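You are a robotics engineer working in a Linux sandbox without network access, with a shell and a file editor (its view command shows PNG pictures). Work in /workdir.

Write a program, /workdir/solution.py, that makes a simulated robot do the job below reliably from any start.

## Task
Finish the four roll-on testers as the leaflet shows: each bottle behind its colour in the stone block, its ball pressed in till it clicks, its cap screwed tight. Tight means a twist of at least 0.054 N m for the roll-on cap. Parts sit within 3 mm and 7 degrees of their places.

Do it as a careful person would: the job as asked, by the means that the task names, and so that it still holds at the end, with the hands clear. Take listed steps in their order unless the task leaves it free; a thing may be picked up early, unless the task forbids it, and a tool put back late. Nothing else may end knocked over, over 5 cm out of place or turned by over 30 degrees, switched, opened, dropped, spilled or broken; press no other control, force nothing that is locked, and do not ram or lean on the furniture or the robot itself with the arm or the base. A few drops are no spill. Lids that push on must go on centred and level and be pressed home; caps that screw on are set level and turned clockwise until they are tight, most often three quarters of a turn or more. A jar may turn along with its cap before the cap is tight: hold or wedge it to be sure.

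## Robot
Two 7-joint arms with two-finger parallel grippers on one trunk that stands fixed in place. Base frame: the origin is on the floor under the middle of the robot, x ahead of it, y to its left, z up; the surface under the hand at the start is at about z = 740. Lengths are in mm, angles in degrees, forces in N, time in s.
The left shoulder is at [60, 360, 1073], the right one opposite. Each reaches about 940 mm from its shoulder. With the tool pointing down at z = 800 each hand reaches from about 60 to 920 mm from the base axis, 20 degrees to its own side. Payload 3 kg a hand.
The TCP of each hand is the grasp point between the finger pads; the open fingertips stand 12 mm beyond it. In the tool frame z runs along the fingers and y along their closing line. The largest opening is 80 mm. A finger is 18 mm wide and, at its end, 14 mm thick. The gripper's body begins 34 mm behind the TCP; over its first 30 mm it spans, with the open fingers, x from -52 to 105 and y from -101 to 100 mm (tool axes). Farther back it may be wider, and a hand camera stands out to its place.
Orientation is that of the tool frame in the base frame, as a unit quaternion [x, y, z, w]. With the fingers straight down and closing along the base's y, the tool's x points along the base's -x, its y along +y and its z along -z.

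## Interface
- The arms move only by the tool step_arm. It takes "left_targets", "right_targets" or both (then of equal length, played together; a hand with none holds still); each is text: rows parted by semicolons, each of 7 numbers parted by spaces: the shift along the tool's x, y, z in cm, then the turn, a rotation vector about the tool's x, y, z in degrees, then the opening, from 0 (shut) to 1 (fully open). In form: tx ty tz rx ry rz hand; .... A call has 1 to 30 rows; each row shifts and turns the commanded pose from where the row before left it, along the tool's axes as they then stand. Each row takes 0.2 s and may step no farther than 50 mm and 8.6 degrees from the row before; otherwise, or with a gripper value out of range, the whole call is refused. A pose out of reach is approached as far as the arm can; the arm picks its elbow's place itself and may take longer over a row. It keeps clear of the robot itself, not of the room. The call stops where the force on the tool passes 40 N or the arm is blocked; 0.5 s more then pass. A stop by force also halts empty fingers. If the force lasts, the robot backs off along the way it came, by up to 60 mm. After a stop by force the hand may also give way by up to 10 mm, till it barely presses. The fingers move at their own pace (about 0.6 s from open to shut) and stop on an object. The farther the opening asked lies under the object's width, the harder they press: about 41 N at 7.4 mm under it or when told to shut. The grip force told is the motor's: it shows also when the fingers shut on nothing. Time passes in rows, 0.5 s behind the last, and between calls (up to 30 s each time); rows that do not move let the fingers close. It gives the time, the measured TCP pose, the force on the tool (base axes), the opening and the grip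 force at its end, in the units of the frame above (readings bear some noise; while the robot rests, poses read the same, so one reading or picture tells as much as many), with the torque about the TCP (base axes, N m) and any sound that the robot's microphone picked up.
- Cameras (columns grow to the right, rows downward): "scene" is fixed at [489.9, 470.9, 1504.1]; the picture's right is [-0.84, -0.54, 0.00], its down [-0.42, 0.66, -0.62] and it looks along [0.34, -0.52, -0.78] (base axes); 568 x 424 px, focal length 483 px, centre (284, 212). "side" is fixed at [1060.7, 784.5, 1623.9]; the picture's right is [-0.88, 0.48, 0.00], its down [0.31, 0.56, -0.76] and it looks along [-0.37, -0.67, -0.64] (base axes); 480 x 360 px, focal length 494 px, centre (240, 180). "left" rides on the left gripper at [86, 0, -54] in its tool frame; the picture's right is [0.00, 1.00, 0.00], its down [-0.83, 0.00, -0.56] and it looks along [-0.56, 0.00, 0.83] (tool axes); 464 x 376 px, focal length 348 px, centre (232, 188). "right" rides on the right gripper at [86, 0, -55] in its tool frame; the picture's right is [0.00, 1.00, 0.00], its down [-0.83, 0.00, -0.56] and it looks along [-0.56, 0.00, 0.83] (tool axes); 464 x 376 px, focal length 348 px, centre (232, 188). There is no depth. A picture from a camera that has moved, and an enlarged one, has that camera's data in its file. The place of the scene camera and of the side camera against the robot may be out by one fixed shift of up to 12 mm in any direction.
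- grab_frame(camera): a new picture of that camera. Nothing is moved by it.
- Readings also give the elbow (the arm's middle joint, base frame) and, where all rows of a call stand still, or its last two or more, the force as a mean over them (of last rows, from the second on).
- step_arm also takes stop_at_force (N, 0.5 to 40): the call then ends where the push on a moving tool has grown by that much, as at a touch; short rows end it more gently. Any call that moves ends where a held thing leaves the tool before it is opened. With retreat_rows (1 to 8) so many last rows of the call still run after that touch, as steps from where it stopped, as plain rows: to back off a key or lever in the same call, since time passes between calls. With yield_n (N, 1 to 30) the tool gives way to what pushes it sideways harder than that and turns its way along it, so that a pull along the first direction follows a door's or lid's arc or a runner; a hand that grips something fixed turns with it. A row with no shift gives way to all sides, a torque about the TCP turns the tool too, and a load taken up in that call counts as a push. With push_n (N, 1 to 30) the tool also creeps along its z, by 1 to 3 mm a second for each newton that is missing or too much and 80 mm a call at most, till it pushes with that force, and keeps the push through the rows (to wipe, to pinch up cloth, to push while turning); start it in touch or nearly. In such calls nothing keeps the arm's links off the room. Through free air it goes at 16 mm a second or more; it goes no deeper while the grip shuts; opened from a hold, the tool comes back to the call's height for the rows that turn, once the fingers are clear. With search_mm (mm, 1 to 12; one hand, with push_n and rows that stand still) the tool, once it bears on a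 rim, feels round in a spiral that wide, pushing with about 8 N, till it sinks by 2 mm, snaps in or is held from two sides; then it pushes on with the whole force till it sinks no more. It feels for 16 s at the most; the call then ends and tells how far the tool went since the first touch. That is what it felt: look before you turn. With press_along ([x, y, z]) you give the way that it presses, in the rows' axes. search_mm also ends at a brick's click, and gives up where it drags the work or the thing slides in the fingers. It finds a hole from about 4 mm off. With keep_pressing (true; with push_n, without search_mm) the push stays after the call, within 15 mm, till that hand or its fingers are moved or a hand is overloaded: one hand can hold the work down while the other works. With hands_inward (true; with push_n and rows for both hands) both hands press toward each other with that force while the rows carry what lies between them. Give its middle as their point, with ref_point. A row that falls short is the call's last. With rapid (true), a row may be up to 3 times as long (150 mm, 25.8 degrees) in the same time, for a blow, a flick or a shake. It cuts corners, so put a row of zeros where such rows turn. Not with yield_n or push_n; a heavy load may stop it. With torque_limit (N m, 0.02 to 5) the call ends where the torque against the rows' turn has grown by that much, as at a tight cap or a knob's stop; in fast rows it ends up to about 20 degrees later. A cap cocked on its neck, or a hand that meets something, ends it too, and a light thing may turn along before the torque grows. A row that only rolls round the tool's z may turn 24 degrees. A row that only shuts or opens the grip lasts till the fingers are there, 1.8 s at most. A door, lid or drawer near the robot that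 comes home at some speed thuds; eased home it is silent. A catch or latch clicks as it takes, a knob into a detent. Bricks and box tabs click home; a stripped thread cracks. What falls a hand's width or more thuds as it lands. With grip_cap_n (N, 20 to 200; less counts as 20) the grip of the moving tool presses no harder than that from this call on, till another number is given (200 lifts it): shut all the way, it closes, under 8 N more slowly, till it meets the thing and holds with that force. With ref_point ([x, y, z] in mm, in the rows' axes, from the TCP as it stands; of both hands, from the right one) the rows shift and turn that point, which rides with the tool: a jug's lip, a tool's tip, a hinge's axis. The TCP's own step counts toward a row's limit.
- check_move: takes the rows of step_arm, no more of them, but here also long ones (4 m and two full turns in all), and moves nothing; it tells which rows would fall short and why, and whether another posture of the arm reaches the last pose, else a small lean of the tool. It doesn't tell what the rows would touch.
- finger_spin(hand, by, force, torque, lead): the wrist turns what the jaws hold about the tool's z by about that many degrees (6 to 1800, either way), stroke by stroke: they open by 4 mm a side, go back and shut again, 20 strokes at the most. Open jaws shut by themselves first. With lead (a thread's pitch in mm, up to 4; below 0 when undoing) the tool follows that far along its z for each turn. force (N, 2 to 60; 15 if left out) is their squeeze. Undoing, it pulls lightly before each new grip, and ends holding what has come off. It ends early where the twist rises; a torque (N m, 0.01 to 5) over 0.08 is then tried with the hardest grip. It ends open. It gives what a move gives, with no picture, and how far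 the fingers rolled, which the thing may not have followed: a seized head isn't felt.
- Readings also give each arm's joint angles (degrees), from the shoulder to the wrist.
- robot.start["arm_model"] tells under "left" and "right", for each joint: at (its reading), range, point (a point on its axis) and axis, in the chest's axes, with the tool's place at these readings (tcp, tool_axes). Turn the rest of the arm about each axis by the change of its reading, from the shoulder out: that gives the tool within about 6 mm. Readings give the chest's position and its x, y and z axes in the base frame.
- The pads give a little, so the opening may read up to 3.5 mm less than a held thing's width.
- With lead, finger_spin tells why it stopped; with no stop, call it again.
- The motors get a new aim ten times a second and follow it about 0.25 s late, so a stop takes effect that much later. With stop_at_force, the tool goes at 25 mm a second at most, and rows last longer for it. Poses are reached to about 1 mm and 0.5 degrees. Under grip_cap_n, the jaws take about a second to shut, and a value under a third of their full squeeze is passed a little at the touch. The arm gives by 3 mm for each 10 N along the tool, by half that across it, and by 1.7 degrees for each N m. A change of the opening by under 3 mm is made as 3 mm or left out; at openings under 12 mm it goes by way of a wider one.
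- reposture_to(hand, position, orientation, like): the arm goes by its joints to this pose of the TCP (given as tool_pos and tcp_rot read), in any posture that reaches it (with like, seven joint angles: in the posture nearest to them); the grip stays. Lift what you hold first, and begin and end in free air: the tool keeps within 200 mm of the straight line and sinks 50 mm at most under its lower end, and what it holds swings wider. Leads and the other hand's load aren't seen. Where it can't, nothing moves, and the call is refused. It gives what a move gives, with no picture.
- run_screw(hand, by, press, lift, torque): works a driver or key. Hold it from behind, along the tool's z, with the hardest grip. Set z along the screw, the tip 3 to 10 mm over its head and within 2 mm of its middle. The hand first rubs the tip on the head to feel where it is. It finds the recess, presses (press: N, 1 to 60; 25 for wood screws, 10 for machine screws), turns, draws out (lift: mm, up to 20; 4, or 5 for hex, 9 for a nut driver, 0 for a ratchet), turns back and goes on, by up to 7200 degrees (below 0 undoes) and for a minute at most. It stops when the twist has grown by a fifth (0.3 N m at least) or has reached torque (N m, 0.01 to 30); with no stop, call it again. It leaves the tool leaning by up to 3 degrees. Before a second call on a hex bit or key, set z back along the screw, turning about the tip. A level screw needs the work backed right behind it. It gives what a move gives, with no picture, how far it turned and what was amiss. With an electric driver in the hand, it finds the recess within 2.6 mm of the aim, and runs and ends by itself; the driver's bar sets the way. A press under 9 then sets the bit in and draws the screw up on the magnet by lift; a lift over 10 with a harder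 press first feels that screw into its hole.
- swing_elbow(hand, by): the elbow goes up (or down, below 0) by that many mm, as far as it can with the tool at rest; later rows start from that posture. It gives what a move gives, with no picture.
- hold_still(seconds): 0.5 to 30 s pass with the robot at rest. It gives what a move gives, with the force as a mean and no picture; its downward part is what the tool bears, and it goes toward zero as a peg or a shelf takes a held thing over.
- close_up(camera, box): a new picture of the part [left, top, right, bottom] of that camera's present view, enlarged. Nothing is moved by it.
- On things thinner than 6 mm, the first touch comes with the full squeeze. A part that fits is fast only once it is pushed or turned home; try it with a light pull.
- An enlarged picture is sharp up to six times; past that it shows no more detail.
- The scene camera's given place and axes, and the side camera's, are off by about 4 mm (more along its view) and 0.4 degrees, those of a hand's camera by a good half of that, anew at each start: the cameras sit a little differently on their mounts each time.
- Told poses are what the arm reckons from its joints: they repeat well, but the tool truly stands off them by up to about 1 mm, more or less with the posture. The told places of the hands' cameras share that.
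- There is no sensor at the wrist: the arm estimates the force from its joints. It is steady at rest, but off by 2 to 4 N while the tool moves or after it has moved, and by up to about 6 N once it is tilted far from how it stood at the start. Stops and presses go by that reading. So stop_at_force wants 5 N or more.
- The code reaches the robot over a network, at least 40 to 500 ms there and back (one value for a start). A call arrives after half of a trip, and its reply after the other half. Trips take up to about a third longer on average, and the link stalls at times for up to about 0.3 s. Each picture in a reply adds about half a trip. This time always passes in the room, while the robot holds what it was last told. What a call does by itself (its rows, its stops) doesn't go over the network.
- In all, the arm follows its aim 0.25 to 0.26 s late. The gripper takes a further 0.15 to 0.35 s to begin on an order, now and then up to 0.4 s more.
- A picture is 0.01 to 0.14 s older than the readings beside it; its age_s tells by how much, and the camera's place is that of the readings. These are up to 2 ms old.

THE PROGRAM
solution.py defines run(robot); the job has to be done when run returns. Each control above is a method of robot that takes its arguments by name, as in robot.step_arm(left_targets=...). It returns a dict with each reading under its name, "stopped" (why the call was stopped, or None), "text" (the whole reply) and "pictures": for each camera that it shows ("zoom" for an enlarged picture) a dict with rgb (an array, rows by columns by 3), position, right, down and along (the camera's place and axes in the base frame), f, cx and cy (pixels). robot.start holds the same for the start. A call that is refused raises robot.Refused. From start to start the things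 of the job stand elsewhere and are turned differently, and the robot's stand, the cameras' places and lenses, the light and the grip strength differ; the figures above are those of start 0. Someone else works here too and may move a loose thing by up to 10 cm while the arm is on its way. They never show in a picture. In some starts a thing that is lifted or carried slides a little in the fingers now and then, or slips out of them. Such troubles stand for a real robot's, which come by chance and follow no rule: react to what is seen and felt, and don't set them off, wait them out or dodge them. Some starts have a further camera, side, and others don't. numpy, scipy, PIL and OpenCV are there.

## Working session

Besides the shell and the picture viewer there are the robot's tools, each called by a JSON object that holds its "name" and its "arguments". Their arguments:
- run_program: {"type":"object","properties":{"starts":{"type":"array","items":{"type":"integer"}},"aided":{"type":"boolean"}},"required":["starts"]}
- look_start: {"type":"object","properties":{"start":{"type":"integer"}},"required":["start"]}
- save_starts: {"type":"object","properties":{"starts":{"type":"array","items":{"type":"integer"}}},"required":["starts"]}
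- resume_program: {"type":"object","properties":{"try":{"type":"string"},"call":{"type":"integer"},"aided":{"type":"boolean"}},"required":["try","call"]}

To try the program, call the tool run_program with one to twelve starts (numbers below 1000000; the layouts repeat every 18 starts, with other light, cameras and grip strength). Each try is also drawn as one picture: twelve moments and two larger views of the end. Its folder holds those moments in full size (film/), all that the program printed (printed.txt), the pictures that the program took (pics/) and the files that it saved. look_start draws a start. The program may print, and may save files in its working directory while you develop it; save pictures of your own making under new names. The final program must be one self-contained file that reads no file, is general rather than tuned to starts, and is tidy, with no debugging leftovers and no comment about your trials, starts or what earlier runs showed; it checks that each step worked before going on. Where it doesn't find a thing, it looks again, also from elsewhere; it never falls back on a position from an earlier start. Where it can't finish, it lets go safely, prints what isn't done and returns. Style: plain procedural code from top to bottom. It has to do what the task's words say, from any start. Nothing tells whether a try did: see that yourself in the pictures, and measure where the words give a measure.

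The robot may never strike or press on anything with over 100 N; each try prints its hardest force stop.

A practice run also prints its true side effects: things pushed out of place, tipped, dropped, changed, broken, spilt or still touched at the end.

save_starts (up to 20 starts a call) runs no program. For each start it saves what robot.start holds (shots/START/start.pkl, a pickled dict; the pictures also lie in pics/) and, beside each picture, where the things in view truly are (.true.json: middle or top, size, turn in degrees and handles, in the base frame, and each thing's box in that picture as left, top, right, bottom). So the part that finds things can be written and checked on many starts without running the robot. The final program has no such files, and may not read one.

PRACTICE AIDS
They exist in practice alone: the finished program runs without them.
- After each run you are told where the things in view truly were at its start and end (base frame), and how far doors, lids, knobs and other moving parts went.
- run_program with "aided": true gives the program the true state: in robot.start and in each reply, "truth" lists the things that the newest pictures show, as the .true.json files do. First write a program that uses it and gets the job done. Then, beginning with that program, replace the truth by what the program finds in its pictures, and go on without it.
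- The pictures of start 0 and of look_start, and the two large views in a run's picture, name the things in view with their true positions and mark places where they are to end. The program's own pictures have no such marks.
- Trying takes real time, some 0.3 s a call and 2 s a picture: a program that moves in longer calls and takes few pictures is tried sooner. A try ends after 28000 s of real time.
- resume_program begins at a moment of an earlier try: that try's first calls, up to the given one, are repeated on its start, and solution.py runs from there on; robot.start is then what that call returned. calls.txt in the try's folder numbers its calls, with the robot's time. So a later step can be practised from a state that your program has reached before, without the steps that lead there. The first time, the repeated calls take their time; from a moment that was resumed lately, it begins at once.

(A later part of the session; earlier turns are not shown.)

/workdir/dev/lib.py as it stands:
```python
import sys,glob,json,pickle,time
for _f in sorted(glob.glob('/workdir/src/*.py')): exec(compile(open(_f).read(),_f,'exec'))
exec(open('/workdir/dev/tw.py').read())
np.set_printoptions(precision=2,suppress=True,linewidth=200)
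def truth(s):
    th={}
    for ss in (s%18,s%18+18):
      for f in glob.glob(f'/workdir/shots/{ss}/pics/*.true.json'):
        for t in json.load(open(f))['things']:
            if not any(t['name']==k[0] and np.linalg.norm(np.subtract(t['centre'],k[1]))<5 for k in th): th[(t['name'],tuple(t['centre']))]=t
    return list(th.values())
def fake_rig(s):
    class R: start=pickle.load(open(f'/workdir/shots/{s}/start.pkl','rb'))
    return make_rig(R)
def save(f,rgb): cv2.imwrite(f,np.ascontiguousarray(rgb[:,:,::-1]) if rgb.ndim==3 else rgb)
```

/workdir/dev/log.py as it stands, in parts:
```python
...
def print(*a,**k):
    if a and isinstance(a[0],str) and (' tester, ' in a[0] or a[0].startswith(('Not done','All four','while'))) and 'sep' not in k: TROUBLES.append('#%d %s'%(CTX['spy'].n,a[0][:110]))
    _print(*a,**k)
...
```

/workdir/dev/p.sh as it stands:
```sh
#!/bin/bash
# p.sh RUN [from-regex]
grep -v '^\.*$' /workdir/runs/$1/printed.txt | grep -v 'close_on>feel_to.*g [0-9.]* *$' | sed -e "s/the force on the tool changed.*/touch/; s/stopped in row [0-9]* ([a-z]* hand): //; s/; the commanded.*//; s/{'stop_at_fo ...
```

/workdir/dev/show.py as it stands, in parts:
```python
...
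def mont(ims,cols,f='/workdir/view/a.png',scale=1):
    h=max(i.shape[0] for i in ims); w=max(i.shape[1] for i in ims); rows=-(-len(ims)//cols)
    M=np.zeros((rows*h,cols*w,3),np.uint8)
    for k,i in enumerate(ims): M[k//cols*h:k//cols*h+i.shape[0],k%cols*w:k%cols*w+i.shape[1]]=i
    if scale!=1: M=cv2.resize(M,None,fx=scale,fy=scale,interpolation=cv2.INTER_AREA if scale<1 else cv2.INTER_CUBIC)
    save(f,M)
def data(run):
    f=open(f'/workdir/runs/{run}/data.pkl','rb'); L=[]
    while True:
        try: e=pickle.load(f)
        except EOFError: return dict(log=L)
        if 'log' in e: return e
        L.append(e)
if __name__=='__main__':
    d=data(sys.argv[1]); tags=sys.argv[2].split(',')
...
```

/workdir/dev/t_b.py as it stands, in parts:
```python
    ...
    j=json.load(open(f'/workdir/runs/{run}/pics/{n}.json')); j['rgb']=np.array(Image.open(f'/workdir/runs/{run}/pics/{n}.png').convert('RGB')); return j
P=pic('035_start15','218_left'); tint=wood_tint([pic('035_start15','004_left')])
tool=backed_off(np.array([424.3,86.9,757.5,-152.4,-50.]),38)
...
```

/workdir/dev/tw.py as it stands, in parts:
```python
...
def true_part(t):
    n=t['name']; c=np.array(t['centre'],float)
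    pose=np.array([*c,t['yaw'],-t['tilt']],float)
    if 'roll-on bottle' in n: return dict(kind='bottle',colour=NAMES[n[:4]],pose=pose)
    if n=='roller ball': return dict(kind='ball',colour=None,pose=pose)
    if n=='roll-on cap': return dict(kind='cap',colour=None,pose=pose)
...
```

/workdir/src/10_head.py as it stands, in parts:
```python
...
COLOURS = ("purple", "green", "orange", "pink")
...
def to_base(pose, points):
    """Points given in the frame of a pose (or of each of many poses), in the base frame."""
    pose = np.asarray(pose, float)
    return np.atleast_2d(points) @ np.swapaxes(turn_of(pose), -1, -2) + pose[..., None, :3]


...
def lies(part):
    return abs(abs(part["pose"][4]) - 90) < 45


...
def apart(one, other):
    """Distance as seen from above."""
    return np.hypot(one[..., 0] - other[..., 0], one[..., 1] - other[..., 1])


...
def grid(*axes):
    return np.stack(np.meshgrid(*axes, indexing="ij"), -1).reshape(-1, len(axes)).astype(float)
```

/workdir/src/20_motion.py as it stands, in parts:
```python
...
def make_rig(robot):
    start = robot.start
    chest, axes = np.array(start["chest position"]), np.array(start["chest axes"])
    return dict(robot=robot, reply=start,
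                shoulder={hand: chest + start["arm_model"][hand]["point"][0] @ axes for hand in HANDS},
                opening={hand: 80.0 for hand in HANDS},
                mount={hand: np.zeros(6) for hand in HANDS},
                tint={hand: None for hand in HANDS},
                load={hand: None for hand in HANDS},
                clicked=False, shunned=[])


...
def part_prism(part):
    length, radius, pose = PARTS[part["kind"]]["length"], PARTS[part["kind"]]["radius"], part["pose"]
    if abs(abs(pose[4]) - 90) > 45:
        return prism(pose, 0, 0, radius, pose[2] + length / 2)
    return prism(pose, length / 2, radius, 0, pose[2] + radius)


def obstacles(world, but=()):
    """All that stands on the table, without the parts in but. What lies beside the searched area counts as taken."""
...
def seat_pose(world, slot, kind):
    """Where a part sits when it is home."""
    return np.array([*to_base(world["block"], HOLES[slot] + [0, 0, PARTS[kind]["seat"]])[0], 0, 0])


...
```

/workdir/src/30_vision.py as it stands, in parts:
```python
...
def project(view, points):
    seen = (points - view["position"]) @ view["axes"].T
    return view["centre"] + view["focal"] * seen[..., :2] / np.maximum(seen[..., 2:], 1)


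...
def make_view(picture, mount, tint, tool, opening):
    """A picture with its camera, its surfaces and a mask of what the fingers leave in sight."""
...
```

```bash
cd /workdir && for s in 3 8 9; do echo == $s; dev/p.sh 038_start$s . 420 | grep "INJECT\|tester,\|SURVEY\|^ *\(ball\|cap\|purple\|green\|orange\|pink\)\[\|RELAY" | uniq | cut -c1-330 | head -42; done
```

```text
== 3
#74 SURVEY table 739.8 block [571.6 6. 767.8 3.7 0. ] holder [ 678.4 -142.2 761.8 -91.5 0. ] leaflet [757.7 84.6 739.8 -95.9 0. ] missing 0 [{}, {}, {}, {}] 
 ball[684 -75 765 0 0] ball[ 682 -120 765 0 0] ball[ 681 -164 765 0 0] ball[ 680 -209 765 0 0] purple[637 323 775 0 0] green[650 109 775 0 0] orange[518 138 775 0 0] pink[657 240 775 0 0] cap[ 540 -207 750 70 -90] cap[ 495 -129 754 0 0] cap[577 -96 754 0 0] cap[ 618 -103 754 0 0]
#133 INJECT drop bottle at [550.7 85.7 869.8 -38.6 0.1]
orange tester, bottle: injected
#159 SURVEY table 739.8 block [572. 6.1 767.8 3.7 0. ] holder [ 678.4 -142. 761.8 -91.9 0. ] leaflet [757.5 84.7 739.8 -96. 0. ] missing 0 [{'bottle': 0}, {'bottle': 0}, {}, {}] 
 ball[683 -75 765 0 0] ball[ 682 -119 765 0 0] ball[ 681 -165 765 0 0] ball[ 680 -210 765 0 0] orange[542 93 775 0 0] pink[656 240 775 0 0] cap[ 540 -207 750 69 -90] cap[ 495 -129 754 0 0] cap[577 -96 754 0 0] cap[ 618 -103 754 0 0]
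#170 INJECT drop bottle at [ 557.2 70.6 869.8 -132.9 -0.2]
orange tester, bottle: injected
#196 SURVEY table 739.8 block [572. 6. 767.8 3.6 0. ] holder [ 678.5 -142. 761.8 -91.8 0. ] leaflet [757.5 84.3 739.8 -96. 0. ] missing 0 [{'bottle': 0}, {'bottle': 0}, {}, {}] 
 ball[684 -74 765 0 0] ball[ 683 -120 765 0 0] ball[ 681 -165 765 0 0] ball[ 679 -210 765 0 0] orange[562 76 775 0 0] pink[657 240 775 0 0] cap[ 540 -207 750 71 -90] cap[ 495 -129 754 0 0] cap[577 -96 754 0 0] cap[ 618 -103 754 0 0]
#263 INJECT drop ball at [615. -51. 860.6 37.3 -0.2]
green tester, ball: injected
#285 SURVEY table 739.8 block [572.2 5.9 767.8 3.6 0. ] holder [ 678.5 -142.5 761.8 -91.9 0. ] leaflet [757.5 84.6 739.8 -95.9 0. ] missing 0 [{'bottle': 0, 'ball': 0}, {'bottle': 0}, {'bottle': 0}, {'bottle': 0}] 
 ball[ 681 -165 765 0 0] ball[ 679 -210 765 0 0] cap[ 540 -207 750 70 -90] cap[ 495 -130 754 0 0] cap[ 618 -103 754 0 0] cap[577 -96 754 0 0] ball[670 -33 747 68 -90]
pink tester, ball: no hand has room to take the ball
#345 SURVEY table 739.8 block [572.7 5.9 767.8 3.8 0. ] holder [ 678.9 -142.2 761.8 -91.6 0. ] leaflet [757.8 84.5 739.8 -96. 0. ] missing 0 [{'bottle': 0, 'ball': 0}, {'bottle': 0, 'ball': 0}, {'bottle': 0, 'ball': 0}, {'bottle': 0}] 
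 cap[ 540 -207 750 71 -90] cap[ 495 -129 754 0 0] cap[ 618 -103 754 0 0] cap[577 -95 754 0 0] ball[670 -32 747 47 -90]
pink tester, ball: no hand has room to take the ball
#371 SURVEY table 739.8 block [572.6 5.9 767.8 3.7 0. ] holder [ 679.1 -142.3 761.8 -91.5 0. ] leaflet [757.7 84.1 739.8 -95.9 0. ] missing 0 [{'bottle': 0, 'ball': 0}, {'bottle': 0, 'ball': 0}, {'bottle': 0, 'ball': 0}, {'bottle': 0}] 
 cap[ 540 -207 750 70 -90] cap[ 495 -130 754 0 0] cap[577 -96 754 0 0] cap[ 618 -103 754 0 0] ball[671 -33 747 157 -90]
pink tester, ball: no hand has room to take the ball
#397 SURVEY table 739.8 block [572.5 5.9 767.8 3.7 0. ] holder [ 679. -142.1 761.8 -91.6 0. ] leaflet [757.8 84.4 739.8 -96. 0. ] missing 0 [{'bottle': 0, 'ball': 0}, {'bottle': 0, 'ball': 0}, {'bottle': 0, 'ball': 0}, {'bottle': 0}] 
 cap[ 540 -207 750 69 -90] cap[ 495 -130 754 0 0] cap[ 618 -103 754 0 0] cap[577 -96 754 0 0] ball[670 -33 747 154 -90]
pink tester, ball: no hand has room to take the ball
#423 SURVEY table 739.8 block [572.6 6. 767.8 3.7 0. ] holder [ 679.2 -142.2 761.8 -91.7 0. ] leaflet [757.7 84.6 739.8 -96.1 0. ] missing 0 [{'bottle': 0, 'ball': 0}, {'bottle': 0, 'ball': 0}, {'bottle': 0, 'ball': 0}, {'bottle': 0}] 
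 cap[ 495 -129 754 0 0] cap[ 540 -208 750 70 -90] cap[577 -96 754 0 0] cap[ 618 -103 754 0 0] ball[670 -33 747 137 -90]
pink tester, ball: no hand has room to take the ball
#449 SURVEY table 739.8 block [572.5 5.9 767.8 3.7 0. ] holder [ 679.1 -142.2 761.8 -91.7 0. ] leaflet [757.7 84.4 739.8 -96. 0. ] missing 0 [{'bottle': 0, 'ball': 0}, {'bottle': 0, 'ball': 0}, {'bottle': 0, 'ball': 0}, {'bottle': 0}] 
 cap[ 540 -207 750 71 -90] cap[ 495 -130 754 0 0] cap[577 -95 754 0 0] cap[ 618 -103 754 0 0] ball[670 -33 747 158 -90]
#520 INJECT drop cap at [609.4 -85.2 872.5 137.2 8. ]
green tester, cap: injected
#550 SURVEY table 739.8 block [572.4 6. 767.8 3.7 0. ] holder [ 679.2 -142.2 761.8 -91.6 0. ] leaflet [757.8 84.5 739.8 -96. 0. ] missing 0 [{'bottle': 0, 'ball': 0, 'cap': 0}, {'bottle': 0, 'ball': 0}, {'bottle': 0, 'ball': 0}, {'bottle': 0}] 
 cap[ 495 -129 754 0 0] cap[ 540 -207 750 70 -90] cap[611 -87 754 0 0] ball[670 -32 747 153 -90]
#133 INJECT drop bottle at [550.7 85.7 869.8 -38.6 0.1]
#135 orange tester, bottle: injected
#170 INJECT drop bottle at [ 557.2 70.6 869.8 -132.9 -0.2]
#172 orange tester, bottle: injected
#263 INJECT drop ball at [615. -51. 860.6 37.3 -0.2]
#265 green tester, ball: injected
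#322 pink tester, ball: no hand has room to take the ball
#345 pink tester, ball: no hand has room to take the ball
#371 pink tester, ball: no hand has room to take the ball
== 8
#67 SURVEY table 739.6 block [ 642.4 87.4 767.6 -141.4 0. ] holder [ 733.2 -211.7 761.6 -90.4 0. ] leaflet [814.4 -1.4 739.6 -95.5 0. ] missing 0 [{}, {}, {}, {}] 
 ball[ 736 -144 765 0 0] ball[ 735 -189 765 0 0] ball[ 735 -234 765 0 0] ball[ 734 -279 765 0 0] purple[622 246 775 0 0] green[689 224 775 0 0] orange[578 228 775 0 0] pink[747 214 775 0 0] cap[517 -46 750 159 -90] cap[ 574 -159 754 0 0] cap[578 -64 754 0 0] cap[ 616 -165 754 0 0]
#77 INJECT drop bottle at [664.4 181.9 869.6 -31.2 0. ]
purple tester, bottle: injected
#105 SURVEY table 739.6 block [ 642.4 87.4 767.6 -141.5 0. ] holder [ 734. -211.6 761.6 -90.1 0. ] leaflet [814. -1. 739.6 -95.6 0. ] missing 0 [{}, {}, {}, {}] 
 ball[ 736 -144 765 0 0] ball[ 736 -189 765 0 0] ball[ 735 -234 765 0 0] ball[ 735 -279 765 0 0] purple[653 190 775 0 0] green[689 225 775 0 0] orange[578 228 775 0 0] pink[747 214 775 0 0] cap[517 -46 750 157 -90] cap[ 574 -159 754 0 0] cap[ 616 -165 754 0 0] cap[577 -64 754 0 0]
#117 INJECT drop bottle at [692.6 135.9 869.6 39. 0.1]
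purple tester, bottle: injected
#145 SURVEY table 739.6 block [ 642.3 87.4 767.6 -141.5 0. ] holder [ 732.8 -211.7 761.6 -90.4 0. ] leaflet [813.8 -0.8 739.6 -95.7 0. ] missing 0 [{'bottle': np.float64(6.0)}, {}, {}, {}] 
 ball[ 736 -144 765 0 0] ball[ 735 -189 765 0 0] ball[ 735 -234 765 0 0] ball[ 734 -279 765 0 0] green[689 224 775 0 0] orange[578 227 775 0 0] pink[747 214 775 0 0] cap[517 -46 750 158 -90] cap[ 574 -159 754 0 0] cap[ 615 -165 754 0 0] cap[578 -64 754 0 0]
purple tester, bottle: the bottle stands -27.0 mm off its height
#179 SURVEY table 739.6 block [ 642.3 87.4 767.6 -141.6 0. ] holder [ 733.3 -211.5 761.6 -90. 0. ] leaflet [813.7 -1.3 739.6 -95.6 0. ] missing 0 [{'bottle': np.float64(6.0)}, {}, {}, {}] 
 ball[ 736 -144 765 0 0] ball[ 736 -189 765 0 0] ball[ 735 -234 765 0 0] ball[ 735 -279 765 0 0] green[688 224 775 0 0] orange[577 227 775 0 0] pink[747 214 775 0 0] cap[517 -46 750 159 -90] cap[ 616 -165 754 0 0] cap[ 574 -159 754 0 0] cap[577 -64 754 0 0]
purple tester, bottle: the bottle is not where it was seen
#209 SURVEY table 739.6 block [ 642.1 87.7 767.6 -141.5 0. ] holder [ 733. -211.1 761.6 -90.2 0. ] leaflet [813.4 -1.2 739.6 -95.6 0. ] missing 0 [{'bottle': np.float64(6.0)}, {}, {}, {}] 
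 ball[ 736 -143 765 0 0] ball[ 736 -188 765 0 0] ball[ 735 -234 765 0 0] ball[ 734 -279 765 0 0] green[688 224 775 0 0] orange[578 228 775 0 0] pink[746 214 775 0 0] cap[516 -46 750 159 -90] cap[ 574 -159 754 0 0] cap[ 615 -165 754 0 0] cap[577 -63 754 0 0]
purple tester, bottle: the bottle is not where it was seen
#238 SURVEY table 739.6 block [ 642.3 87.5 767.6 -141.5 0. ] holder [ 733.1 -211.4 761.6 -90.2 0. ] leaflet [813.6 -1.1 739.6 -95.7 0. ] missing 0 [{'bottle': np.float64(8.0)}, {}, {}, {}] 
 ball[ 736 -143 765 0 0] ball[ 735 -189 765 0 0] ball[ 735 -234 765 0 0] ball[ 734 -279 765 0 0] green[689 224 775 0 0] orange[578 227 775 0 0] pink[747 214 775 0 0] cap[517 -46 750 158 -90] cap[ 574 -159 754 0 0] cap[ 615 -165 754 0 0] cap[577 -64 754 0 0]
#324 INJECT drop ball at [ 728. -175.9 850.7 45.8 0.2]
orange tester, ball: injected
#352 SURVEY table 739.6 block [ 642.5 87.3 767.6 -141.4 0. ] holder [ 732.9 -211. 761.6 -90. 0. ] leaflet [813.6 -1.1 739.6 -95.7 0. ] missing 0 [{'bottle': np.float64(6.0)}, {'bottle': 0, 'ball': 0}, {'bottle': 0}, {'bottle': 0}] 
 ball[ 728 -181 765 0 0] ball[ 735 -234 765 0 0] ball[ 734 -279 765 0 0] cap[517 -46 750 159 -90] cap[ 574 -159 754 0 0] cap[ 615 -165 754 0 0] cap[577 -64 754 0 0]
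orange tester, ball: the ball is not in its place
#407 SURVEY table 739.6 block [ 642.6 87.2 767.6 -141.3 0. ] holder [ 733. -211.5 761.6 -90.4 0. ] leaflet [813.6 -0.8 739.6 -95.7 0. ] missing 0 [{'bottle': np.float64(6.0)}, {'bottle': 0, 'ball': 0}, {'bottle': 0}, {'bottle': 0}] 
 ball[ 735 -234 765 0 0] ball[ 735 -279 765 0 0] cap[517 -46 750 158 -90] cap[ 574 -159 754 0 0] cap[ 616 -165 754 0 0] cap[577 -64 754 0 0] ball[885 208 747 263 -90]
#458 INJECT drop cap at [628. 34.2 889.6 -22.7 8. ]
green tester, cap: injected
#484 SURVEY table 739.6 block [ 642.9 87.2 767.6 -141.3 0. ] holder [ 733.1 -211.3 761.6 -89.9 0. ] leaflet [813.9 -1.3 739.6 -95.7 0. ] missing 0 [{'bottle': np.float64(6.0)}, {'bottle': 0, 'ball': 0}, {'bottle': 0, 'ball': 0}, {'bottle': 0, 'ball': 0}] 
 cap[517 -46 750 158 -90] cap[ 574 -159 754 0 0] cap[ 616 -165 754 0 0] cap[635 23 750 132 -90] ball[881 208 747 266 -90]
pink tester, cap: no hand has room to take the cap
#710 SURVEY table 739.6 block [ 642.8 87.6 767.6 -141.2 0. ] holder [ 733. -211.2 761.6 -90.5 0. ] leaflet [813.5 -0.3 739.6 -95.7 0. ] missing 0 [{'bottle': np.float64(6.0)}, {'bottle': 0, 'ball': 0, 'cap': 0}, {'bottle': 0, 'ball': 0, 'cap': 0}, {'bottle': 0, 'ball': 0}] 
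 cap[517 -46 750 159 -90] cap[635 23 750 135 -90] ball[876 209 747 260 -90]
pink tester, cap: no hand has room to take the cap
#736 SURVEY table 739.6 block [ 642.8 87.4 767.6 -141.4 0. ] holder [ 733.2 -211.5 761.6 -90.1 0. ] leaflet [814.1 -0.8 739.6 -95.7 0. ] missing 0 [{'bottle': np.float64(8.0)}, {'bottle': 0, 'ball': 0, 'cap': 0}, {'bottle': 0, 'ball': 0, 'cap': 0}, {'bottle': 0, 'ball': 0}] 
 cap[517 -46 750 158 -90] cap[636 23 750 132 -90] ball[642 32 747 149 -90]
pink tester, cap: no hand has room to take the cap
#762 SURVEY table 739.6 block [ 643. 87.4 767.6 -141.3 0. ] holder [ 733.1 -211.2 761.6 -90.2 0. ] leaflet [813.7 -1.1 739.6 -95.6 0. ] missing 0 [{'bottle': np.float64(4.0)}, {'bottle': 0, 'ball': 0, 'cap': 0}, {'bottle': 0, 'ball': 0, 'cap': 0}, {'bottle': 0, 'ball': 0}] 
 cap[517 -46 750 159 -90] cap[635 23 750 133 -90] ball[843 209 747 264 -90]
pink tester, cap: no hand has room to take the cap
#788 SURVEY table 739.6 block [ 642.8 87.6 767.6 -141.3 0. ] holder [ 733. -211.1 761.6 -90.2 0. ] leaflet [813.5 -1.1 739.6 -95.5 0. ] missing 0 [{'bottle': np.float64(6.0)}, {'bottle': 0, 'ball': 0, 'cap': 0}, {'bottle': 0, 'ball': 0, 'cap': 0}, {'bottle': 0, 'ball': 0}] 
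 cap[517 -46 750 158 -90] cap[635 23 750 132 -90] ball[883 208 747 265 -90]
== 9
#63 SURVEY table 740.3 block [652.8 72.1 768.3 -77.4 0. ] holder [ 692.4 -162.8 762.3 -103.8 0. ] leaflet [780.7 -68.1 740.3 -94.4 0. ] missing 0 [{}, {}, {}, {}] 
 ball[711 -96 765 0 0] ball[ 701 -140 765 0 0] ball[ 691 -184 765 0 0] ball[ 680 -228 765 0 0] purple[641 235 775 0 0] green[726 216 775 0 0] orange[521 118 775 0 0] pink[756 299 775 0 0] cap[512 -50 755 0 0] cap[ 471 -126 755 0 0] cap[566 -58 755 0 0] cap[ 487 -206 755 0 0]
#93 INJECT drop bottle at [724. 214.8 910.3 -89.9 0. ]
green tester, bottle: injected
#118 SURVEY table 740.3 block [652.9 72. 768.3 -77.5 0. ] holder [ 692.6 -162.7 762.3 -103.4 0. ] leaflet [781.1 -68. 740.3 -94.2 0. ] missing 0 [{'bottle': 0}, {}, {}, {}] 
 ball[711 -97 765 0 0] ball[ 701 -140 765 0 0] ball[ 690 -184 765 0 0] ball[ 680 -229 765 0 0] green[665 188 750 203 -90] orange[520 118 775 0 0] pink[756 299 775 0 0] cap[ 471 -126 755 0 0] cap[512 -50 755 0 0] cap[ 487 -207 755 0 0] cap[566 -58 755 0 0]
green tester, bottle: no hand has room to take the bottle
#144 SURVEY table 740.3 block [652.7 71.9 768.3 -77.4 0. ] holder [ 692.5 -163. 762.3 -103.8 0. ] leaflet [780.6 -68.2 740.3 -94.3 0. ] missing 0 [{'bottle': 0}, {}, {}, {}] 
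 ball[711 -97 765 0 0] ball[ 701 -140 765 0 0] ball[ 690 -185 765 0 0] ball[ 680 -229 765 0 0] green[665 188 750 204 -90] orange[521 118 775 0 0] pink[755 298 775 0 0] cap[ 471 -126 755 0 0] cap[ 487 -207 755 0 0] cap[512 -50 755 0 0] cap[566 -58 755 0 0]
green tester, bottle: no hand has room to take the bottle
#170 SURVEY table 740.3 block [652.9 72.1 768.3 -77.4 0. ] holder [ 693.1 -162.6 762.3 -103.5 0. ] leaflet [780.9 -68.1 740.3 -94.4 0. ] missing 0 [{'bottle': 0}, {}, {}, {}] 
 ball[711 -96 765 0 0] ball[ 701 -140 765 0 0] ball[ 690 -184 765 0 0] ball[ 680 -228 765 0 0] green[668 188 750 24 -90] orange[521 118 775 0 0] pink[756 298 775 0 0] cap[ 471 -126 755 0 0] cap[512 -50 755 0 0] cap[ 487 -207 755 0 0] cap[566 -58 755 0 0]
#171 plan green left cost 10 [676.6 192.6 755.5 24.4 -5. ] [540. 305. 755.5 0. -5. ] RELAY
green tester, bottle: no hand has room to take the bottle
#200 SURVEY table 740.3 block [653. 71.9 768.3 -77.3 0. ] holder [ 693.1 -162.9 762.3 -103.2 0. ] leaflet [781.2 -67.9 740.3 -94.2 0. ] missing 0 [{'bottle': 0}, {}, {}, {}] 
 ball[712 -96 765 0 0] ball[ 701 -141 765 0 0] ball[ 691 -184 765 0 0] ball[ 681 -229 765 0 0] green[665 188 750 204 -90] orange[521 118 775 0 0] pink[756 298 775 0 0] cap[512 -50 755 0 0] cap[ 472 -126 755 0 0] cap[ 487 -206 755 0 0] cap[566 -58 755 0 0]
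green tester, bottle: no hand has room to take the bottle
#226 SURVEY table 740.3 block [652.8 72. 768.3 -77.4 0. ] holder [ 692.7 -162.9 762.3 -102.9 0. ] leaflet [780.6 -68.1 740.3 -94.2 0. ] missing 0 [{'bottle': 0}, {}, {}, {}] 
 ball[711 -96 765 0 0] ball[ 700 -140 765 0 0] ball[ 690 -184 765 0 0] ball[ 680 -228 765 0 0] green[665 188 750 204 -90] orange[521 118 775 0 0] pink[756 298 775 0 0] cap[ 472 -126 755 0 0] cap[512 -50 755 0 0] cap[ 487 -207 755 0 0] cap[566 -58 755 0 0]
#236 INJECT drop bottle at [562.1 99.5 870.3 -30.1 -0.2]
orange tester, bottle: injected
#264 SURVEY table 740.3 block [653.1 72.1 768.3 -77.4 0. ] holder [ 692.7 -162.7 762.3 -103.8 0. ] leaflet [780.7 -68. 740.3 -94.3 0. ] missing 0 [{'bottle': 0}, {}, {}, {}] 
 ball[711 -96 765 0 0] ball[ 701 -140 765 0 0] ball[ 691 -184 765 0 0] ball[ 680 -229 765 0 0] green[668 189 750 25 -90] orange[552 106 775 0 0] pink[756 298 775 0 0] cap[512 -50 755 0 0] cap[ 472 -126 755 0 0] cap[566 -58 755 0 0] cap[ 487 -206 755 0 0]
#355 INJECT drop ball at [682.7 -77.2 862.2 61.9 0.2]
pink tester, ball: injected
#377 SURVEY table 740.3 block [652.9 71.9 768.3 -77.3 0. ] holder [ 693.6 -162.9 762.3 -103.1 0. ] leaflet [780.7 -67.9 740.3 -94.3 0. ] missing 0 [{'bottle': 0, 'ball': 0}, {}, {'bottle': 0, 'ball': 0}, {'bottle': 0}] 
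 ball[ 680 -229 765 0 0] green[667 188 750 24 -90] cap[512 -50 755 0 0] cap[ 472 -126 755 0 0] cap[ 487 -207 755 0 0] cap[566 -58 755 0 0] ball[ 656 -105 751 0 0]
pink tester, ball: the ball stands 3.7 mm off its height
#430 SURVEY table 740.3 block [653. 71.9 768.3 -77.3 0. ] holder [ 693.6 -162.9 762.3 -103.1 0. ] leaflet [781.1 -68.7 740.3 -94.3 0. ] missing 0 [{'bottle': 0, 'ball': 0}, {}, {'bottle': 0, 'ball': 0}, {'bottle': 0, 'ball': np.float64(0.0)}] 
 ball[ 680 -228 765 0 0] green[665 188 750 204 -90] cap[ 472 -126 755 0 0] cap[512 -50 755 0 0] cap[566 -58 755 0 0] cap[ 487 -206 755 0 0]
pink tester, ball: the ball stands 3.8 mm off its height
#464 SURVEY table 740.3 block [652.9 72. 768.3 -77.3 0. ] holder [ 693.5 -162.7 762.3 -103.4 0. ] leaflet [781.6 -68.9 740.3 -94.2 0. ] missing 0 [{'bottle': 0, 'ball': 0}, {}, {'bottle': 0, 'ball': 0}, {'bottle': 0, 'ball': np.float64(0.0)}] 
 ball[ 680 -229 765 0 0] green[665 188 750 204 -90] cap[ 472 -126 755 0 0] cap[ 487 -207 755 0 0] cap[512 -50 755 0 0] cap[566 -58 755 0 0]
pink tester, ball: the ball stands 3.6 mm off its height
#498 SURVEY table 740.3 block [653.1 72. 768.3 -77.3 0. ] holder [ 693.6 -162.9 762.3 -103.8 0. ] leaflet [780.9 -69.1 740.3 -94.5 0. ] missing 0 [{'bottle': 0, 'ball': 0}, {}, {'bottle': 0, 'ball': 0}, {'bottle': 0, 'ball': np.float64(0.0)}] 
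 ball[ 681 -228 765 0 0] green[665 188 750 203 -90] cap[ 471 -126 755 0 0] cap[512 -50 755 0 0] cap[566 -58 755 0 0] cap[ 487 -207 755 0 0]
pink tester, ball: the ball stands 3.9 mm off its height
#533 SURVEY table 740.3 block [653.2 72. 768.3 -77.3 0. ] holder [ 693.4 -162.7 762.3 -103.7 0. ] leaflet [781.1 -68.8 740.3 -94.4 0. ] missing 0 [{'bottle': 0, 'ball': 0}, {}, {'bottle': 0, 'ball': 0}, {'bottle': 0, 'ball': np.float64(0.0)}] 
 ball[ 681 -229 765 0 0] green[665 188 750 204 -90] cap[ 472 -126 755 0 0] cap[513 -50 755 0 0] cap[566 -58 755 0 0] cap[ 487 -207 755 0 0]
#543 INJECT drop cap at [622.4 93.7 878.3 -30. 8.1]
purple tester, cap: injected
#571 SURVEY table 740.3 block [653.3 71.7 768.3 -77.4 0. ] holder [ 693.6 -162.9 762.3 -103.3 0. ] leaflet [781.3 -68.4 740.3 -94.4 0. ] missing 0 [{'bottle': 0, 'ball': 0}, {}, {'bottle': 0, 'ball': 0}, {'bottle': 0, 'ball': np.float64(0.0)}] 
```

```bash
cd /workdir/dev && cat > t_dr.py <<'EOF'
from show import *
import re
for s in (3,8,9,12,1,6):
    r='038_start%d'%s; L=data(r)['log']
    inj=sorted({(int(m[0]),m[1]) for m in re.findall(r'#(\d+) INJECT drop (\w+)',open(f'../runs/{r}/printed.txt').read())})
    for n,k in inj:
        before={}
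        for e in L:
            if e['n']<n:
                for t in e['truth'] or []: before[(t['name'],tuple(np.round(np.array(t['centre'])/6)))]=t
        seen={}
        for e in L:
            if n<e['n']<n+32:
                for t in e['truth'] or []:
                    p=true_part(t)
                    if p and p['kind']==k and not any(b['name']==t['name'] and np.linalg.norm(np.subtract(b['centre'],t['centre']))<3 for b in before.values()): seen[t['name']]=(t['centre'],t['yaw'],t['tilt'])
        print(s,n,k,seen)
EOF
python3 t_dr.py; cd ..; for s in 12 1 6; do echo == $s; dev/p.sh 038_start$s . 220 | grep "INJECT\|tester,\|RELAY\|locate ball\|plan ball\|tap" | uniq | cut -c1-170 | head -36; done
```

```text
3 133 bottle {'calendula roll-on bottle': ([543.0, 91.0, 775.0], -28.0, 0)}
3 170 bottle {'calendula roll-on bottle': ([562.0, 76.0, 775.0], -41.0, 0)}
3 263 ball {'roller ball': ([668.0, -32.0, 747.0], -69.0, 90)}
3 520 cap {'roll-on cap': ([612.0, -87.0, 754.0], -66.0, 0)}
8 77 bottle {'lavender roll-on bottle': ([652.0, 190.0, 775.0], 162.0, 0)}
8 117 bottle {'lavender roll-on bottle': ([688.0, 132.0, 803.0], -174.0, 0)}
8 324 ball {'roller ball': ([723.0, -179.0, 773.0], -89.0, 0)}
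8 458 cap {'roll-on cap': ([637.0, 21.0, 750.0], -138.0, 89)}
9 93 bottle {'mint roll-on bottle': ([666.0, 189.0, 750.0], 111.0, 90)}
9 236 bottle {'calendula roll-on bottle': ([552.0, 104.0, 775.0], -81.0, 0)}
9 355 ball {'roller ball': ([654.0, -104.0, 751.0], -6.0, 180)}
9 543 cap {'roll-on cap': ([612.0, 101.0, 782.0], -70.0, 0)}
12 98 bottle {'mint roll-on bottle': ([694.0, 180.0, 775.0], -143.0, 0)}
12 130 bottle {'mint roll-on bottle': ([687.0, 163.0, 775.0], -87.0, 0)}
12 458 ball {'roller ball': ([720.0, -10.0, 747.0], -126.0, 90)}
12 512 cap {'roll-on cap': ([582.0, 85.0, 750.0], 175.0, 90)}
1 80 bottle {'lavender roll-on bottle': ([481.0, 174.0, 750.0], -172.0, 90)}
1 368 bottle {'calendula roll-on bottle': ([580.0, 113.0, 775.0], 116.0, 0)}
1 442 ball {'roller ball': ([639.0, -72.0, 751.0], -106.0, 179)}
1 664 cap {'roll-on cap': ([636.0, 58.0, 782.0], -110.0, 0)}
6 84 bottle {'lavender roll-on bottle': ([541.0, 149.0, 750.0], -158.0, 90)}
6 228 bottle {'mint roll-on bottle': ([635.0, 98.0, 750.0], -68.0, 90)}
6 450 ball {'roller ball': ([647.0, -308.0, 747.0], 120.0, 90)}
6 591 cap {'roll-on cap': ([611.0, -87.0, 754.0], -126.0, 0)}
== 12
#98 INJECT drop bottle at [702.6 180.4 870.1 6.1 -0. ]
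green tester, bottle: injected
#130 INJECT drop bottle at [ 684.4 153.7 870.1 -108.9 0.2]
green tester, bottle: injected
 #222 347s push_home>tap>feel_to l sf5 [624.8, 119.5, 836.9] F [-0.7, -0.6, 3.0] g 0.0 
purple tester, ball: the ball is not in its place
#247 plan ball right cost 23 [ 785.5 -142.2 776.4 30. 0. ] [626.6 119.4 834.9 30. 0. ] 
 locate ball [ 784.4 -142. 765.2 -0. -0. ] moved [-1.1 0.3 0. -0. ] q 0.91 err [0.4 1. 0.2] tilt 0
#267 plan ball right cost 25 [ 763.2 -181.1 776.4 30. 0. ] [673.5 114.6 835.3 30. 0. ] 
 locate ball [ 761.3 -180.8 765.2 -0. -0. ] moved [-1.9 0.4 0. -0. ] q 0.88 err [0.3 0.2 0.2] tilt 0
 #294 455s push_home>tap>feel_to l sf5 [717.5, 112.6, 837.3] F [0.0, 0.1, 2.0] g 0.0 
orange tester, ball: the ball is not in its place
 #322 490s push_home>tap>feel_to l sf5 [716.7, 111.8, 837.3] F [-0.4, -0.5, 2.2] g 0.0 
orange tester, ball: the ball is not in its place
 #356 536s push_home>tap>feel_to l sf5 [716.7, 112.3, 838.4] F [-0.9, -1.0, 1.6] g 0.0 
orange tester, ball: the ball is not in its place
 #390 586s push_home>tap>feel_to l sf5 [717.7, 112.0, 837.5] F [0.5, -1.6, 2.2] g 0.0 
orange tester, ball: the ball is not in its place
 #424 634s push_home>tap>feel_to l sf5 [716.8, 112.1, 838.7] F [-2.0, -1.2, 2.2] g 0.0 
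orange tester, ball: the ball is not in its place
#449 plan ball right cost 38 [ 739.9 -220. 779.1 15. 24. ] [764.2 108.3 837.6 30. 24. ] 
 locate ball [ 739. -219.6 765.2 0. 0. ] moved [-0.9 0.4 0. 0. ] q 0.76 err [1. 0.4 0.2] tilt 0
#458 INJECT drop ball at [746.1 -14.6 865.1 24.6 24. ]
pink tester, ball: injected
#481 plan ball right cost 37 [ 716.5 -258.9 779.1 15. 24. ] [764.4 108.2 837.6 30. 24. ] 
 locate ball [ 716.1 -258. 765.2 0. 0. ] moved [-0.4 0.8 0. 0. ] q 0.79 err [1.1 1. 0.2] tilt 0
#512 INJECT drop cap at [607.6 91.9 882.1 -4.5 8. ]
purple tester, cap: injected
 #595 928s screw_tight>tap>feel_to l sf5 [625.6, 119.0, 851.3] F [-0.6, -1.6, 2.3] g 0.0 touch
 tap cap rise -0.3 tilt 8.0 true z [626.0, 118.0, 824.0]
 #693 1126s screw_tight>tap>feel_to r sf5 [672.9, 115.2, 852.2] F [-0.3, -0.7, 2.2] g 0.0 touch
 tap cap rise 0.4 tilt 8.0 true z [672.0, 115.0, 824.0]
#695 plan cap right cost 8 [685.6 -28.5 756. 170.8 10. ] [510.6 -91.8 756. 30. 10. ] RELAY
pink tester, cap: the right arm was stopped: the arm was blocked (forearm on something outside)
pink tester, cap: no hand has room to take the cap
#295 orange tester, ball: the ball is not in its place
== 1
#80 INJECT drop bottle at [492.9 139.4 870.3 11.7 0.2]
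purple tester, bottle: injected
purple tester, bottle: no hand has room to take the bottle
green tester, bottle: the left arm was stopped: the held thing left the tool
green tester, bottle: no hand has room to take the bottle
#368 INJECT drop bottle at [587.4 108.7 870.3 -29.9 -0.1]
orange tester, bottle: injected
#433 plan ball right cost 24 [ 681.2 -150.7 776.6 60. 0. ] [611.2 59.6 835.2 45. 0. ] 
 locate ball [ 680.2 -151.4 765.3 -0. -0. ] moved [-1. -0.7 0. -0. ] q 0.87 err [ 0.2 -0.4 0.3] tilt 0
#442 INJECT drop ball at [654.6 -72.9 858.1 54.7 0.1]
orange tester, ball: injected
#465 plan ball left cost 7 [640.8 -71.9 762.6 -45. 0. ] [611.3 59.6 835.1 -90. 0. ] 
 locate ball [640.3 -72.6 751.3 -0. -0. ] moved [-0.5 -0.7 0. -0. ] q 0.51 err [ 1.3 -0.6 0.3] tilt 179
 #489 718s push_home>tap>feel_to l sf5 [612.6, 59.6, 851.5] F [-0.6, 0.9, 1.8] g 0.0 touch
 #490 720s push_home>tap>press l p30 [614.2, 57.0, 850.7] F [-2.8, 1.0, 30.6] g 0.0 
 tap ball rise 4.6 tilt 0.0 true z [612.0, 59.0, 827.0]
orange tester, ball: the ball stands 4.6 mm off its height
 #527 771s push_home>tap>feel_to r sf5 [611.9, 59.5, 851.1] F [-2.1, -0.7, 0.8] g 0.0 touch
 #528 773s push_home>tap>press r p30 [614.2, 62.3, 850.2] F [-2.4, -3.2, 29.3] g 0.0 
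 tap ball rise 4.3 tilt 0.0 true z [612.0, 59.0, 827.0]
orange tester, ball: the ball stands 4.3 mm off its height
 #563 821s push_home>tap>feel_to r sf5 [612.6, 59.6, 850.6] F [-1.0, -0.6, 0.1] g 0.0 touch
 #564 823s push_home>tap>press r p30 [615.3, 61.7, 850.4] F [-4.0, -4.1, 32.3] g 0.0 
 tap ball rise 4.1 tilt 0.0 true z [612.0, 59.0, 827.0]
orange tester, ball: the ball stands 4.1 mm off its height
 #601 874s push_home>tap>feel_to l sf5 [612.2, 59.0, 851.0] F [0.3, 2.1, 0.3] g 0.0 touch
 #602 876s push_home>tap>press l p30 [615.0, 56.6, 850.1] F [-3.1, 1.7, 30.9] g 0.0 
 tap ball rise 3.8 tilt 0.0 true z [612.0, 59.0, 827.0]
orange tester, ball: the ball stands 3.8 mm off its height
#628 plan ball right cost 24 [ 684.5 -196.2 776.6 60. 0. ] [630.6 101.4 835.1 30. 0. ] 
 locate ball [ 683. -196.7 765.3 -0. -0. ] moved [-1.5 -0.4 0. -0. ] q 0.89 err [ 0. -0.7 0.3] tilt 0
#664 INJECT drop cap at [637.2 45.5 882.3 -76.3 8. ]
pink tester, cap: injected
pink tester, cap: no hand has room to take the cap
 #799 1227s screw_tight>tap>feel_to r sf5 [632.1, 100.2, 851.9] F [-0.6, -1.8, 2.3] g 0.0 touch
 tap cap rise 0.1 tilt 8.0 true z [631.0, 101.0, 824.0]
== 6
#84 INJECT drop bottle at [557.2 114.5 870.2 -55.9 0. ]
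purple tester, bottle: injected
purple tester, bottle: no hand has room to take the bottle
#228 INJECT drop bottle at [606.6 79.9 870.2 -30. -0. ]
green tester, bottle: injected
green tester, bottle: the bottle is not where it was seen
green tester, bottle: no hand has room to take the bottle
#420 plan ball right cost 28 [697. -74.4 776.5 15. 0. ] [605.7 7.9 835.1 75. 0. ] 
 locate ball [696.3 -76.1 765.2 -0. 0. ] moved [-0.7 -1.6 0. -0. ] q 0.84 err [-0.7 -0.1 0.2] tilt 0
#440 plan ball right cost 27 [ 701.6 -119.5 776.5 0. 0. ] [621.6 -34.8 835.1 -45. 0. ] 
 locate ball [ 700.6 -120.5 765.2 0. -0. ] moved [-1. -1. 0. 0.] q 0.86 err [-0.4 -0.5 0.2] tilt 0
#450 INJECT drop ball at [651.8 -67.5 863.2 -27.8 -0.1]
pink tester, ball: injected
#475 plan ball right cost 24 [ 706.1 -164.3 776.5 60. 0. ] [621.4 -34.5 835. 75. 0. ] 
 locate ball [ 705.4 -165.7 765.2 0. -0. ] moved [-0.6 -1.5 0. 0. ] q 0.85 err [-0.6 -0.7 0.2] tilt 0
orange tester, cap: the cap is not where it was seen
 #580 856s screw_tight>tap>feel_to r sf5 [603.6, 6.5, 852.0] F [-1.2, 0.9, 1.4] g 0.0 touch
 tap cap rise 0.3 tilt 8.0 true z [604.0, 8.0, 824.0]
#591 INJECT drop cap at [610.1 -75.2 880.7 92.7 8. ]
pink tester, cap: injected
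#623 plan cap right cost 75 [611.1 -85.1 765.2 105. 16. ] [480. 330. 765.2 90. 16. ] RELAY
 #717 1104s screw_tight>tap>feel_to l sf5 [622.6, -35.3, 852.0] F [0.1, -0.1, 0.2] g 0.0 touch
 tap cap rise 0.3 tilt 8.0 true z [622.0, -34.0, 824.0]
#138 purple tester, bottle: no hand has room to take the bottle
#164 purple tester, bottle: no hand has room to take the bottle
#190 purple tester, bottle: no hand has room to take the bottle
#228 INJECT drop bottle at [606.6 79.9 870.2 -30. -0. ]
#230 green tester, bottle: injected
#281 green tester, bottle: the bottle is not where it was seen
#307 green tester, bottle: no hand has room to take the bottle
#329 green tester, bottle: no hand has room to take the bottle
#355 green tester, bottle: no hand has room to take the bottle
#450 INJECT drop ball at [651.8 -67.5 863.2 -27.8 -0.1]
#452 pink tester, ball: injected
#498 orange tester, cap: the cap is not where it was seen
#591 INJECT drop cap at [610.1 -75.2 880.7 92.7 8. ]
```

```bash
cd /workdir/dev && cat > t_bv.py <<'EOF'
from show import *
ims=[]
for r in ('038_start3','038_start8','038_start9','038_start1','038_start12','038_start6','017_start9','035_start15'):
    try: L=data(r)['log']
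    except Exception as x: print(r,x); continue
    best={}
    for e in L:
        if e['zoom'] or not e['truth']: continue
        for t in e['truth']:
            if t['name']=='roller ball' and (t['tilt']>10 or 768<t['centre'][2]<790) and t['centre'][2]<790:
                pic=e['pic']; c=np.array(t['centre']); d=np.linalg.norm(c-pic['position'])
                v=make_view(pic,e['mount'],None,e['tool'],e['opening'])
                px=project(v,c)
                if 20<px[0]<444 and 20<px[1]<340: best.setdefault((tuple(np.round(c/8)),t['tilt']//45),[]).append((d,e['n'],pic['rgb'],px,t,e['tag']))
    for k,l in best.items():
        l.sort(key=lambda a:a[0])
        for d,n,rgb,px,t,tag in l[:2]:
            h=int(348*28/d); im=cv2.copyMakeBorder(rgb,h,h,h,h,0)[int(px[1]):int(px[1])+2*h,int(px[0]):int(px[0])+2*h]
            im=cv2.resize(im,(250,250),interpolation=cv2.INTER_CUBIC); cv2.putText(im,'%s #%d d%d t%d'%(r[9:],n,d,t['tilt']),(2,14),0,0.5,(255,255,0),1); ims.append(im)
mont(ims[:24],6)
EOF
python3 t_bv.py
```

```text
035_start15 [Errno 2] No such file or directory: '/workdir/runs/035_start15/data.pkl'
```

View /workdir/view/a.png

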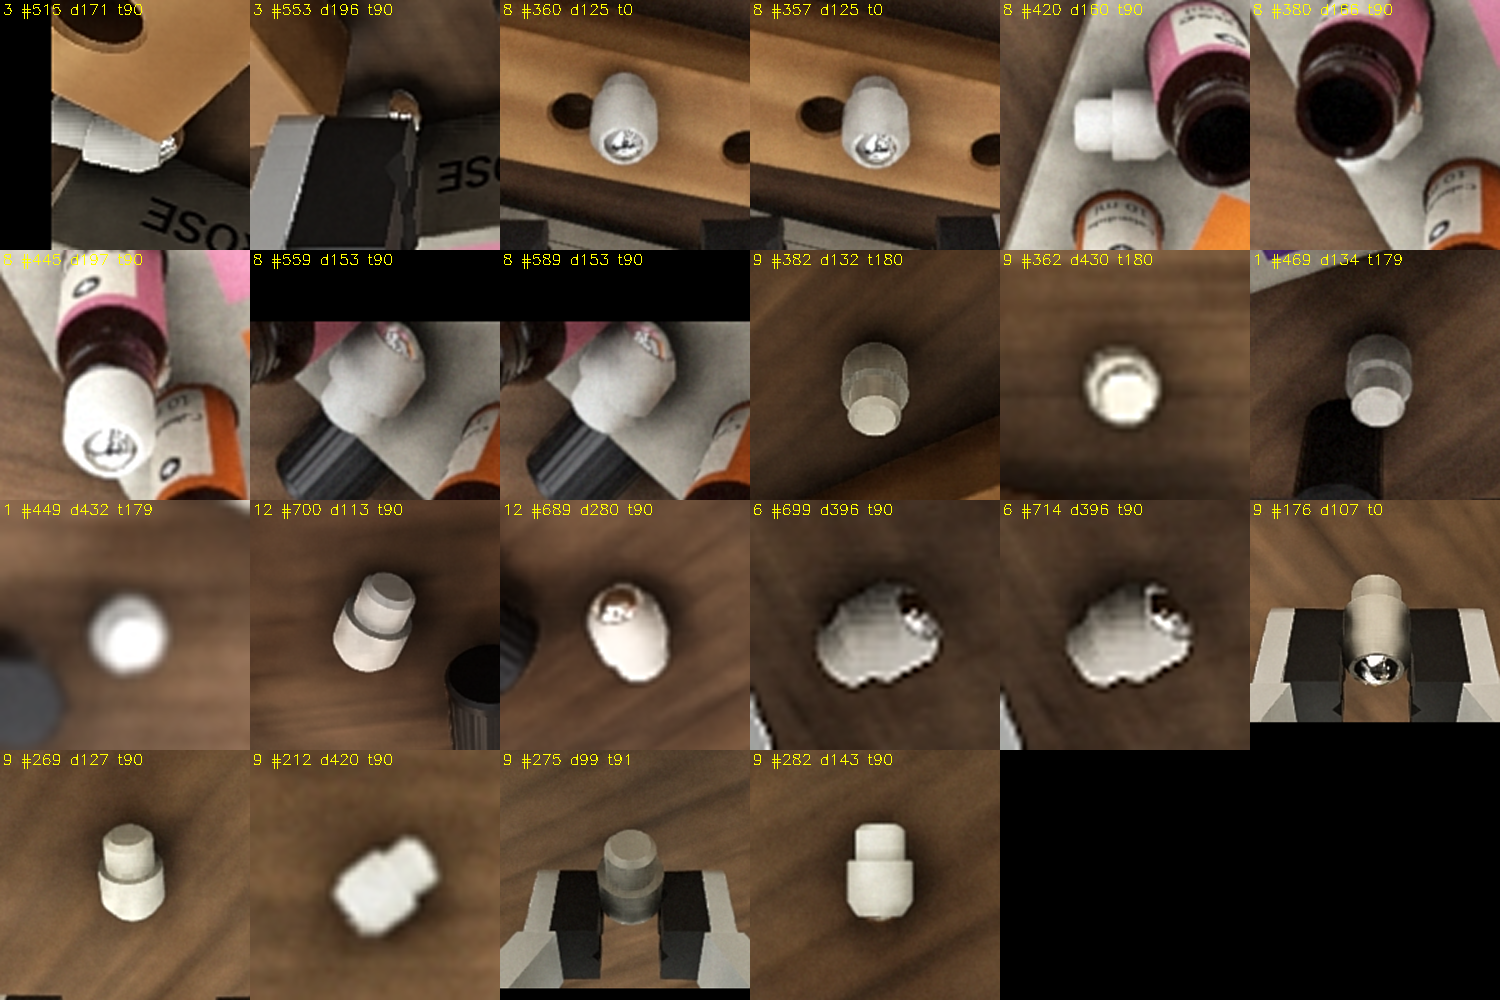

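```bash
cd /workdir/dev && cat t_plan2.py; cat > t_room.py <<'EOF'
from show import *
import re,copy
def top(world,part,extra=()):
    S=1.6; im=np.full((520,520,3),235,np.uint8); c=part['pose'][:2]
    def P(p): return (int(260-(p[1]-c[1])*S),int(260-(p[0]-c[0])*S))
    for th in obstacles(world,[part])+[part_prism(part)]:
        hx,hy=th['half']; col=(200,0,0) if apart(th['pose'],part['pose'])<1 else (int(max(0,220-2*(th['top']-740))),)*3
        if th['radius']: cv2.circle(im,P(th['pose']),int(th['radius']*S),col,2)
        else: cv2.polylines(im,[np.array([P(p) for p in to_base(th['pose'],[[-hx,-hy,0],[hx,-hy,0],[hx,hy,0],[-hx,hy,0]])])],True,col,2)
    cv2.line(im,P(part['pose']),P(to_base(part['pose'],[0,0,30])[0]),(0,0,255),2)
    return im
def cases():
    out=[]
    for s in (3,8,9,12,1,6):
        r='038_start%d'%s; L=data(r)['log']; seen=set()
        for m in re.finditer(r'#(\d+) SURVEY[^\n]*\n[^\n]*\n(?:#\d+ plan[^\n]*\n| [^\n]*\n)*(\w+) tester, (\w+): no hand',open(f'../runs/{r}/printed.txt').read()):
            n,colour,kind=int(m[1]),m[2],m[3]
            if (colour,kind) in seen: continue
            seen.add((colour,kind))
            e=[e for e in L if e['n']>n][0]; w=copy.deepcopy(e['world'])
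            T=[t for e in L if n-32<e['n']<=n for t in e['truth'] or []]
            slot=COLOURS.index(colour); seat=seat_pose(w,slot,kind)
            parts=[p for p in w['loose'] if p['kind']==kind and p['colour'] in(None,colour)]
            part=min(parts,key=lambda p:apart(p['pose'],seat)+300*lies(p))
            t=min([t for t in T if (true_part(t) or {}).get('kind')==kind],key=lambda t:np.linalg.norm(t['centre']-part['pose'][:3]))
            print(s,colour,kind,part['pose'],t['centre'],t['yaw'],t['tilt'])
            w['bare']=grid(np.arange(330,960,25),np.arange(-520,470,25),(740,))
            out.append((s,w,part,slot))
    return out
if __name__=='__main__':
    C=cases(); pickle.dump(C,open('/tmp/cases.pkl','wb'))
    mont([top(w,p) for s,w,p,_ in C],3,scale=0.9)
EOF
python3 t_room.py
```

```text
from lib import *
import lib; lib.park=lambda *a:None
lib.can_reach=lambda *a:True
for s in map(int,sys.argv[1:]):
    rig=fake_rig(s); w=true_world(truth(s)); w['bare']=grid(np.arange(330,960,25),np.arange(-520,470,25),(740,))
    w['loose']=[p for p in w['loose'] if p['kind']=='cap']; w['stacks']=[dict(bottle=0,ball=0) for _ in range(4)]
    print('start',s,'block',w['block'][[0,1,3]],'leaflet',w['leaflet'] is not None)
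    for slot in range(4):
        seat=seat_pose(w,slot,'cap'); out=[]
        if not w['loose']: break
        p0=min(w['loose'],key=lambda p:apart(p['pose'],seat)+300*lies(p))
        for flip in (0,1) if lies(p0) else (0,):
            p=dict(p0,pose=p0['pose']*[1,1,1,1,1-2*flip]); ww=dict(w,loose=[q for q in w['loose'] if q is not p0]+[p]); o=''
            try:
              for _ in range(3):
                P=choose_plan(rig,ww,p,seat); o+='%s c%.0f g%.0f/%.0f r%.0f/%.0f'%(P['hand'][0],P['cost'],*P['grasp'][3:],*P['release'][3:])
                if P['goal'] is seat: break
                o+=' > '; q=dict(p,pose=P['goal'],shifted=True); ww['loose']=ww['loose'][:-1]+[q]; p=q
            except Trouble as e: o+='NONE'
            out.append(o)
        w['loose']=[q for q in w['loose'] if q is not p0]; w['stacks'][slot]['cap']=6
        try: h,arc,look=best_arc(rig,w,dict(kind='cap',pose=seat),range(4,17)); a='%s %d/%d'%(h[0],arc[0,3]-arc[-1,3],arc[0,4])
        except Trouble: a='NONE'
        w['stacks'][slot]['cap']=0
        print('   ',' || '.join(out),' ARC',a)
3 pink ball [ 680.93 -164.86  764.81    0.      0.  ] [681.0, -164.0, 765.0] -92.0 0
8 pink cap [635.04  22.51 750.11 135.33 -90.  ] [637.0, 21.0, 750.0] -138.0 89
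9 green bottle [664.9  187.86 750.3  202.79 -90.  ] [666.0, 189.0, 750.0] 111.0 90
12 pink cap [582.99  85.8  750.63  81.43 -90.  ] [582.0, 85.0, 750.0] 175.0 90
1 purple bottle [482.09 173.62 750.29 274.97 -90.  ] [481.0, 174.0, 750.0] -172.0 90
1 green bottle [715.02 182.81 750.29 263.97 -90.  ] [714.0, 182.0, 750.0] -5.0 90
1 pink cap [632.59  59.48 782.79   0.     0.  ] [636.0, 58.0, 782.0] -110.0 0
6 purple bottle [542.82 147.03 750.2  289.58 -90.  ] [541.0, 149.0, 750.0] -158.0 90
6 green bottle [750.39  27.4  750.2   88.83 -90.  ] [751.0, 27.0, 750.0] 176.0 90
```

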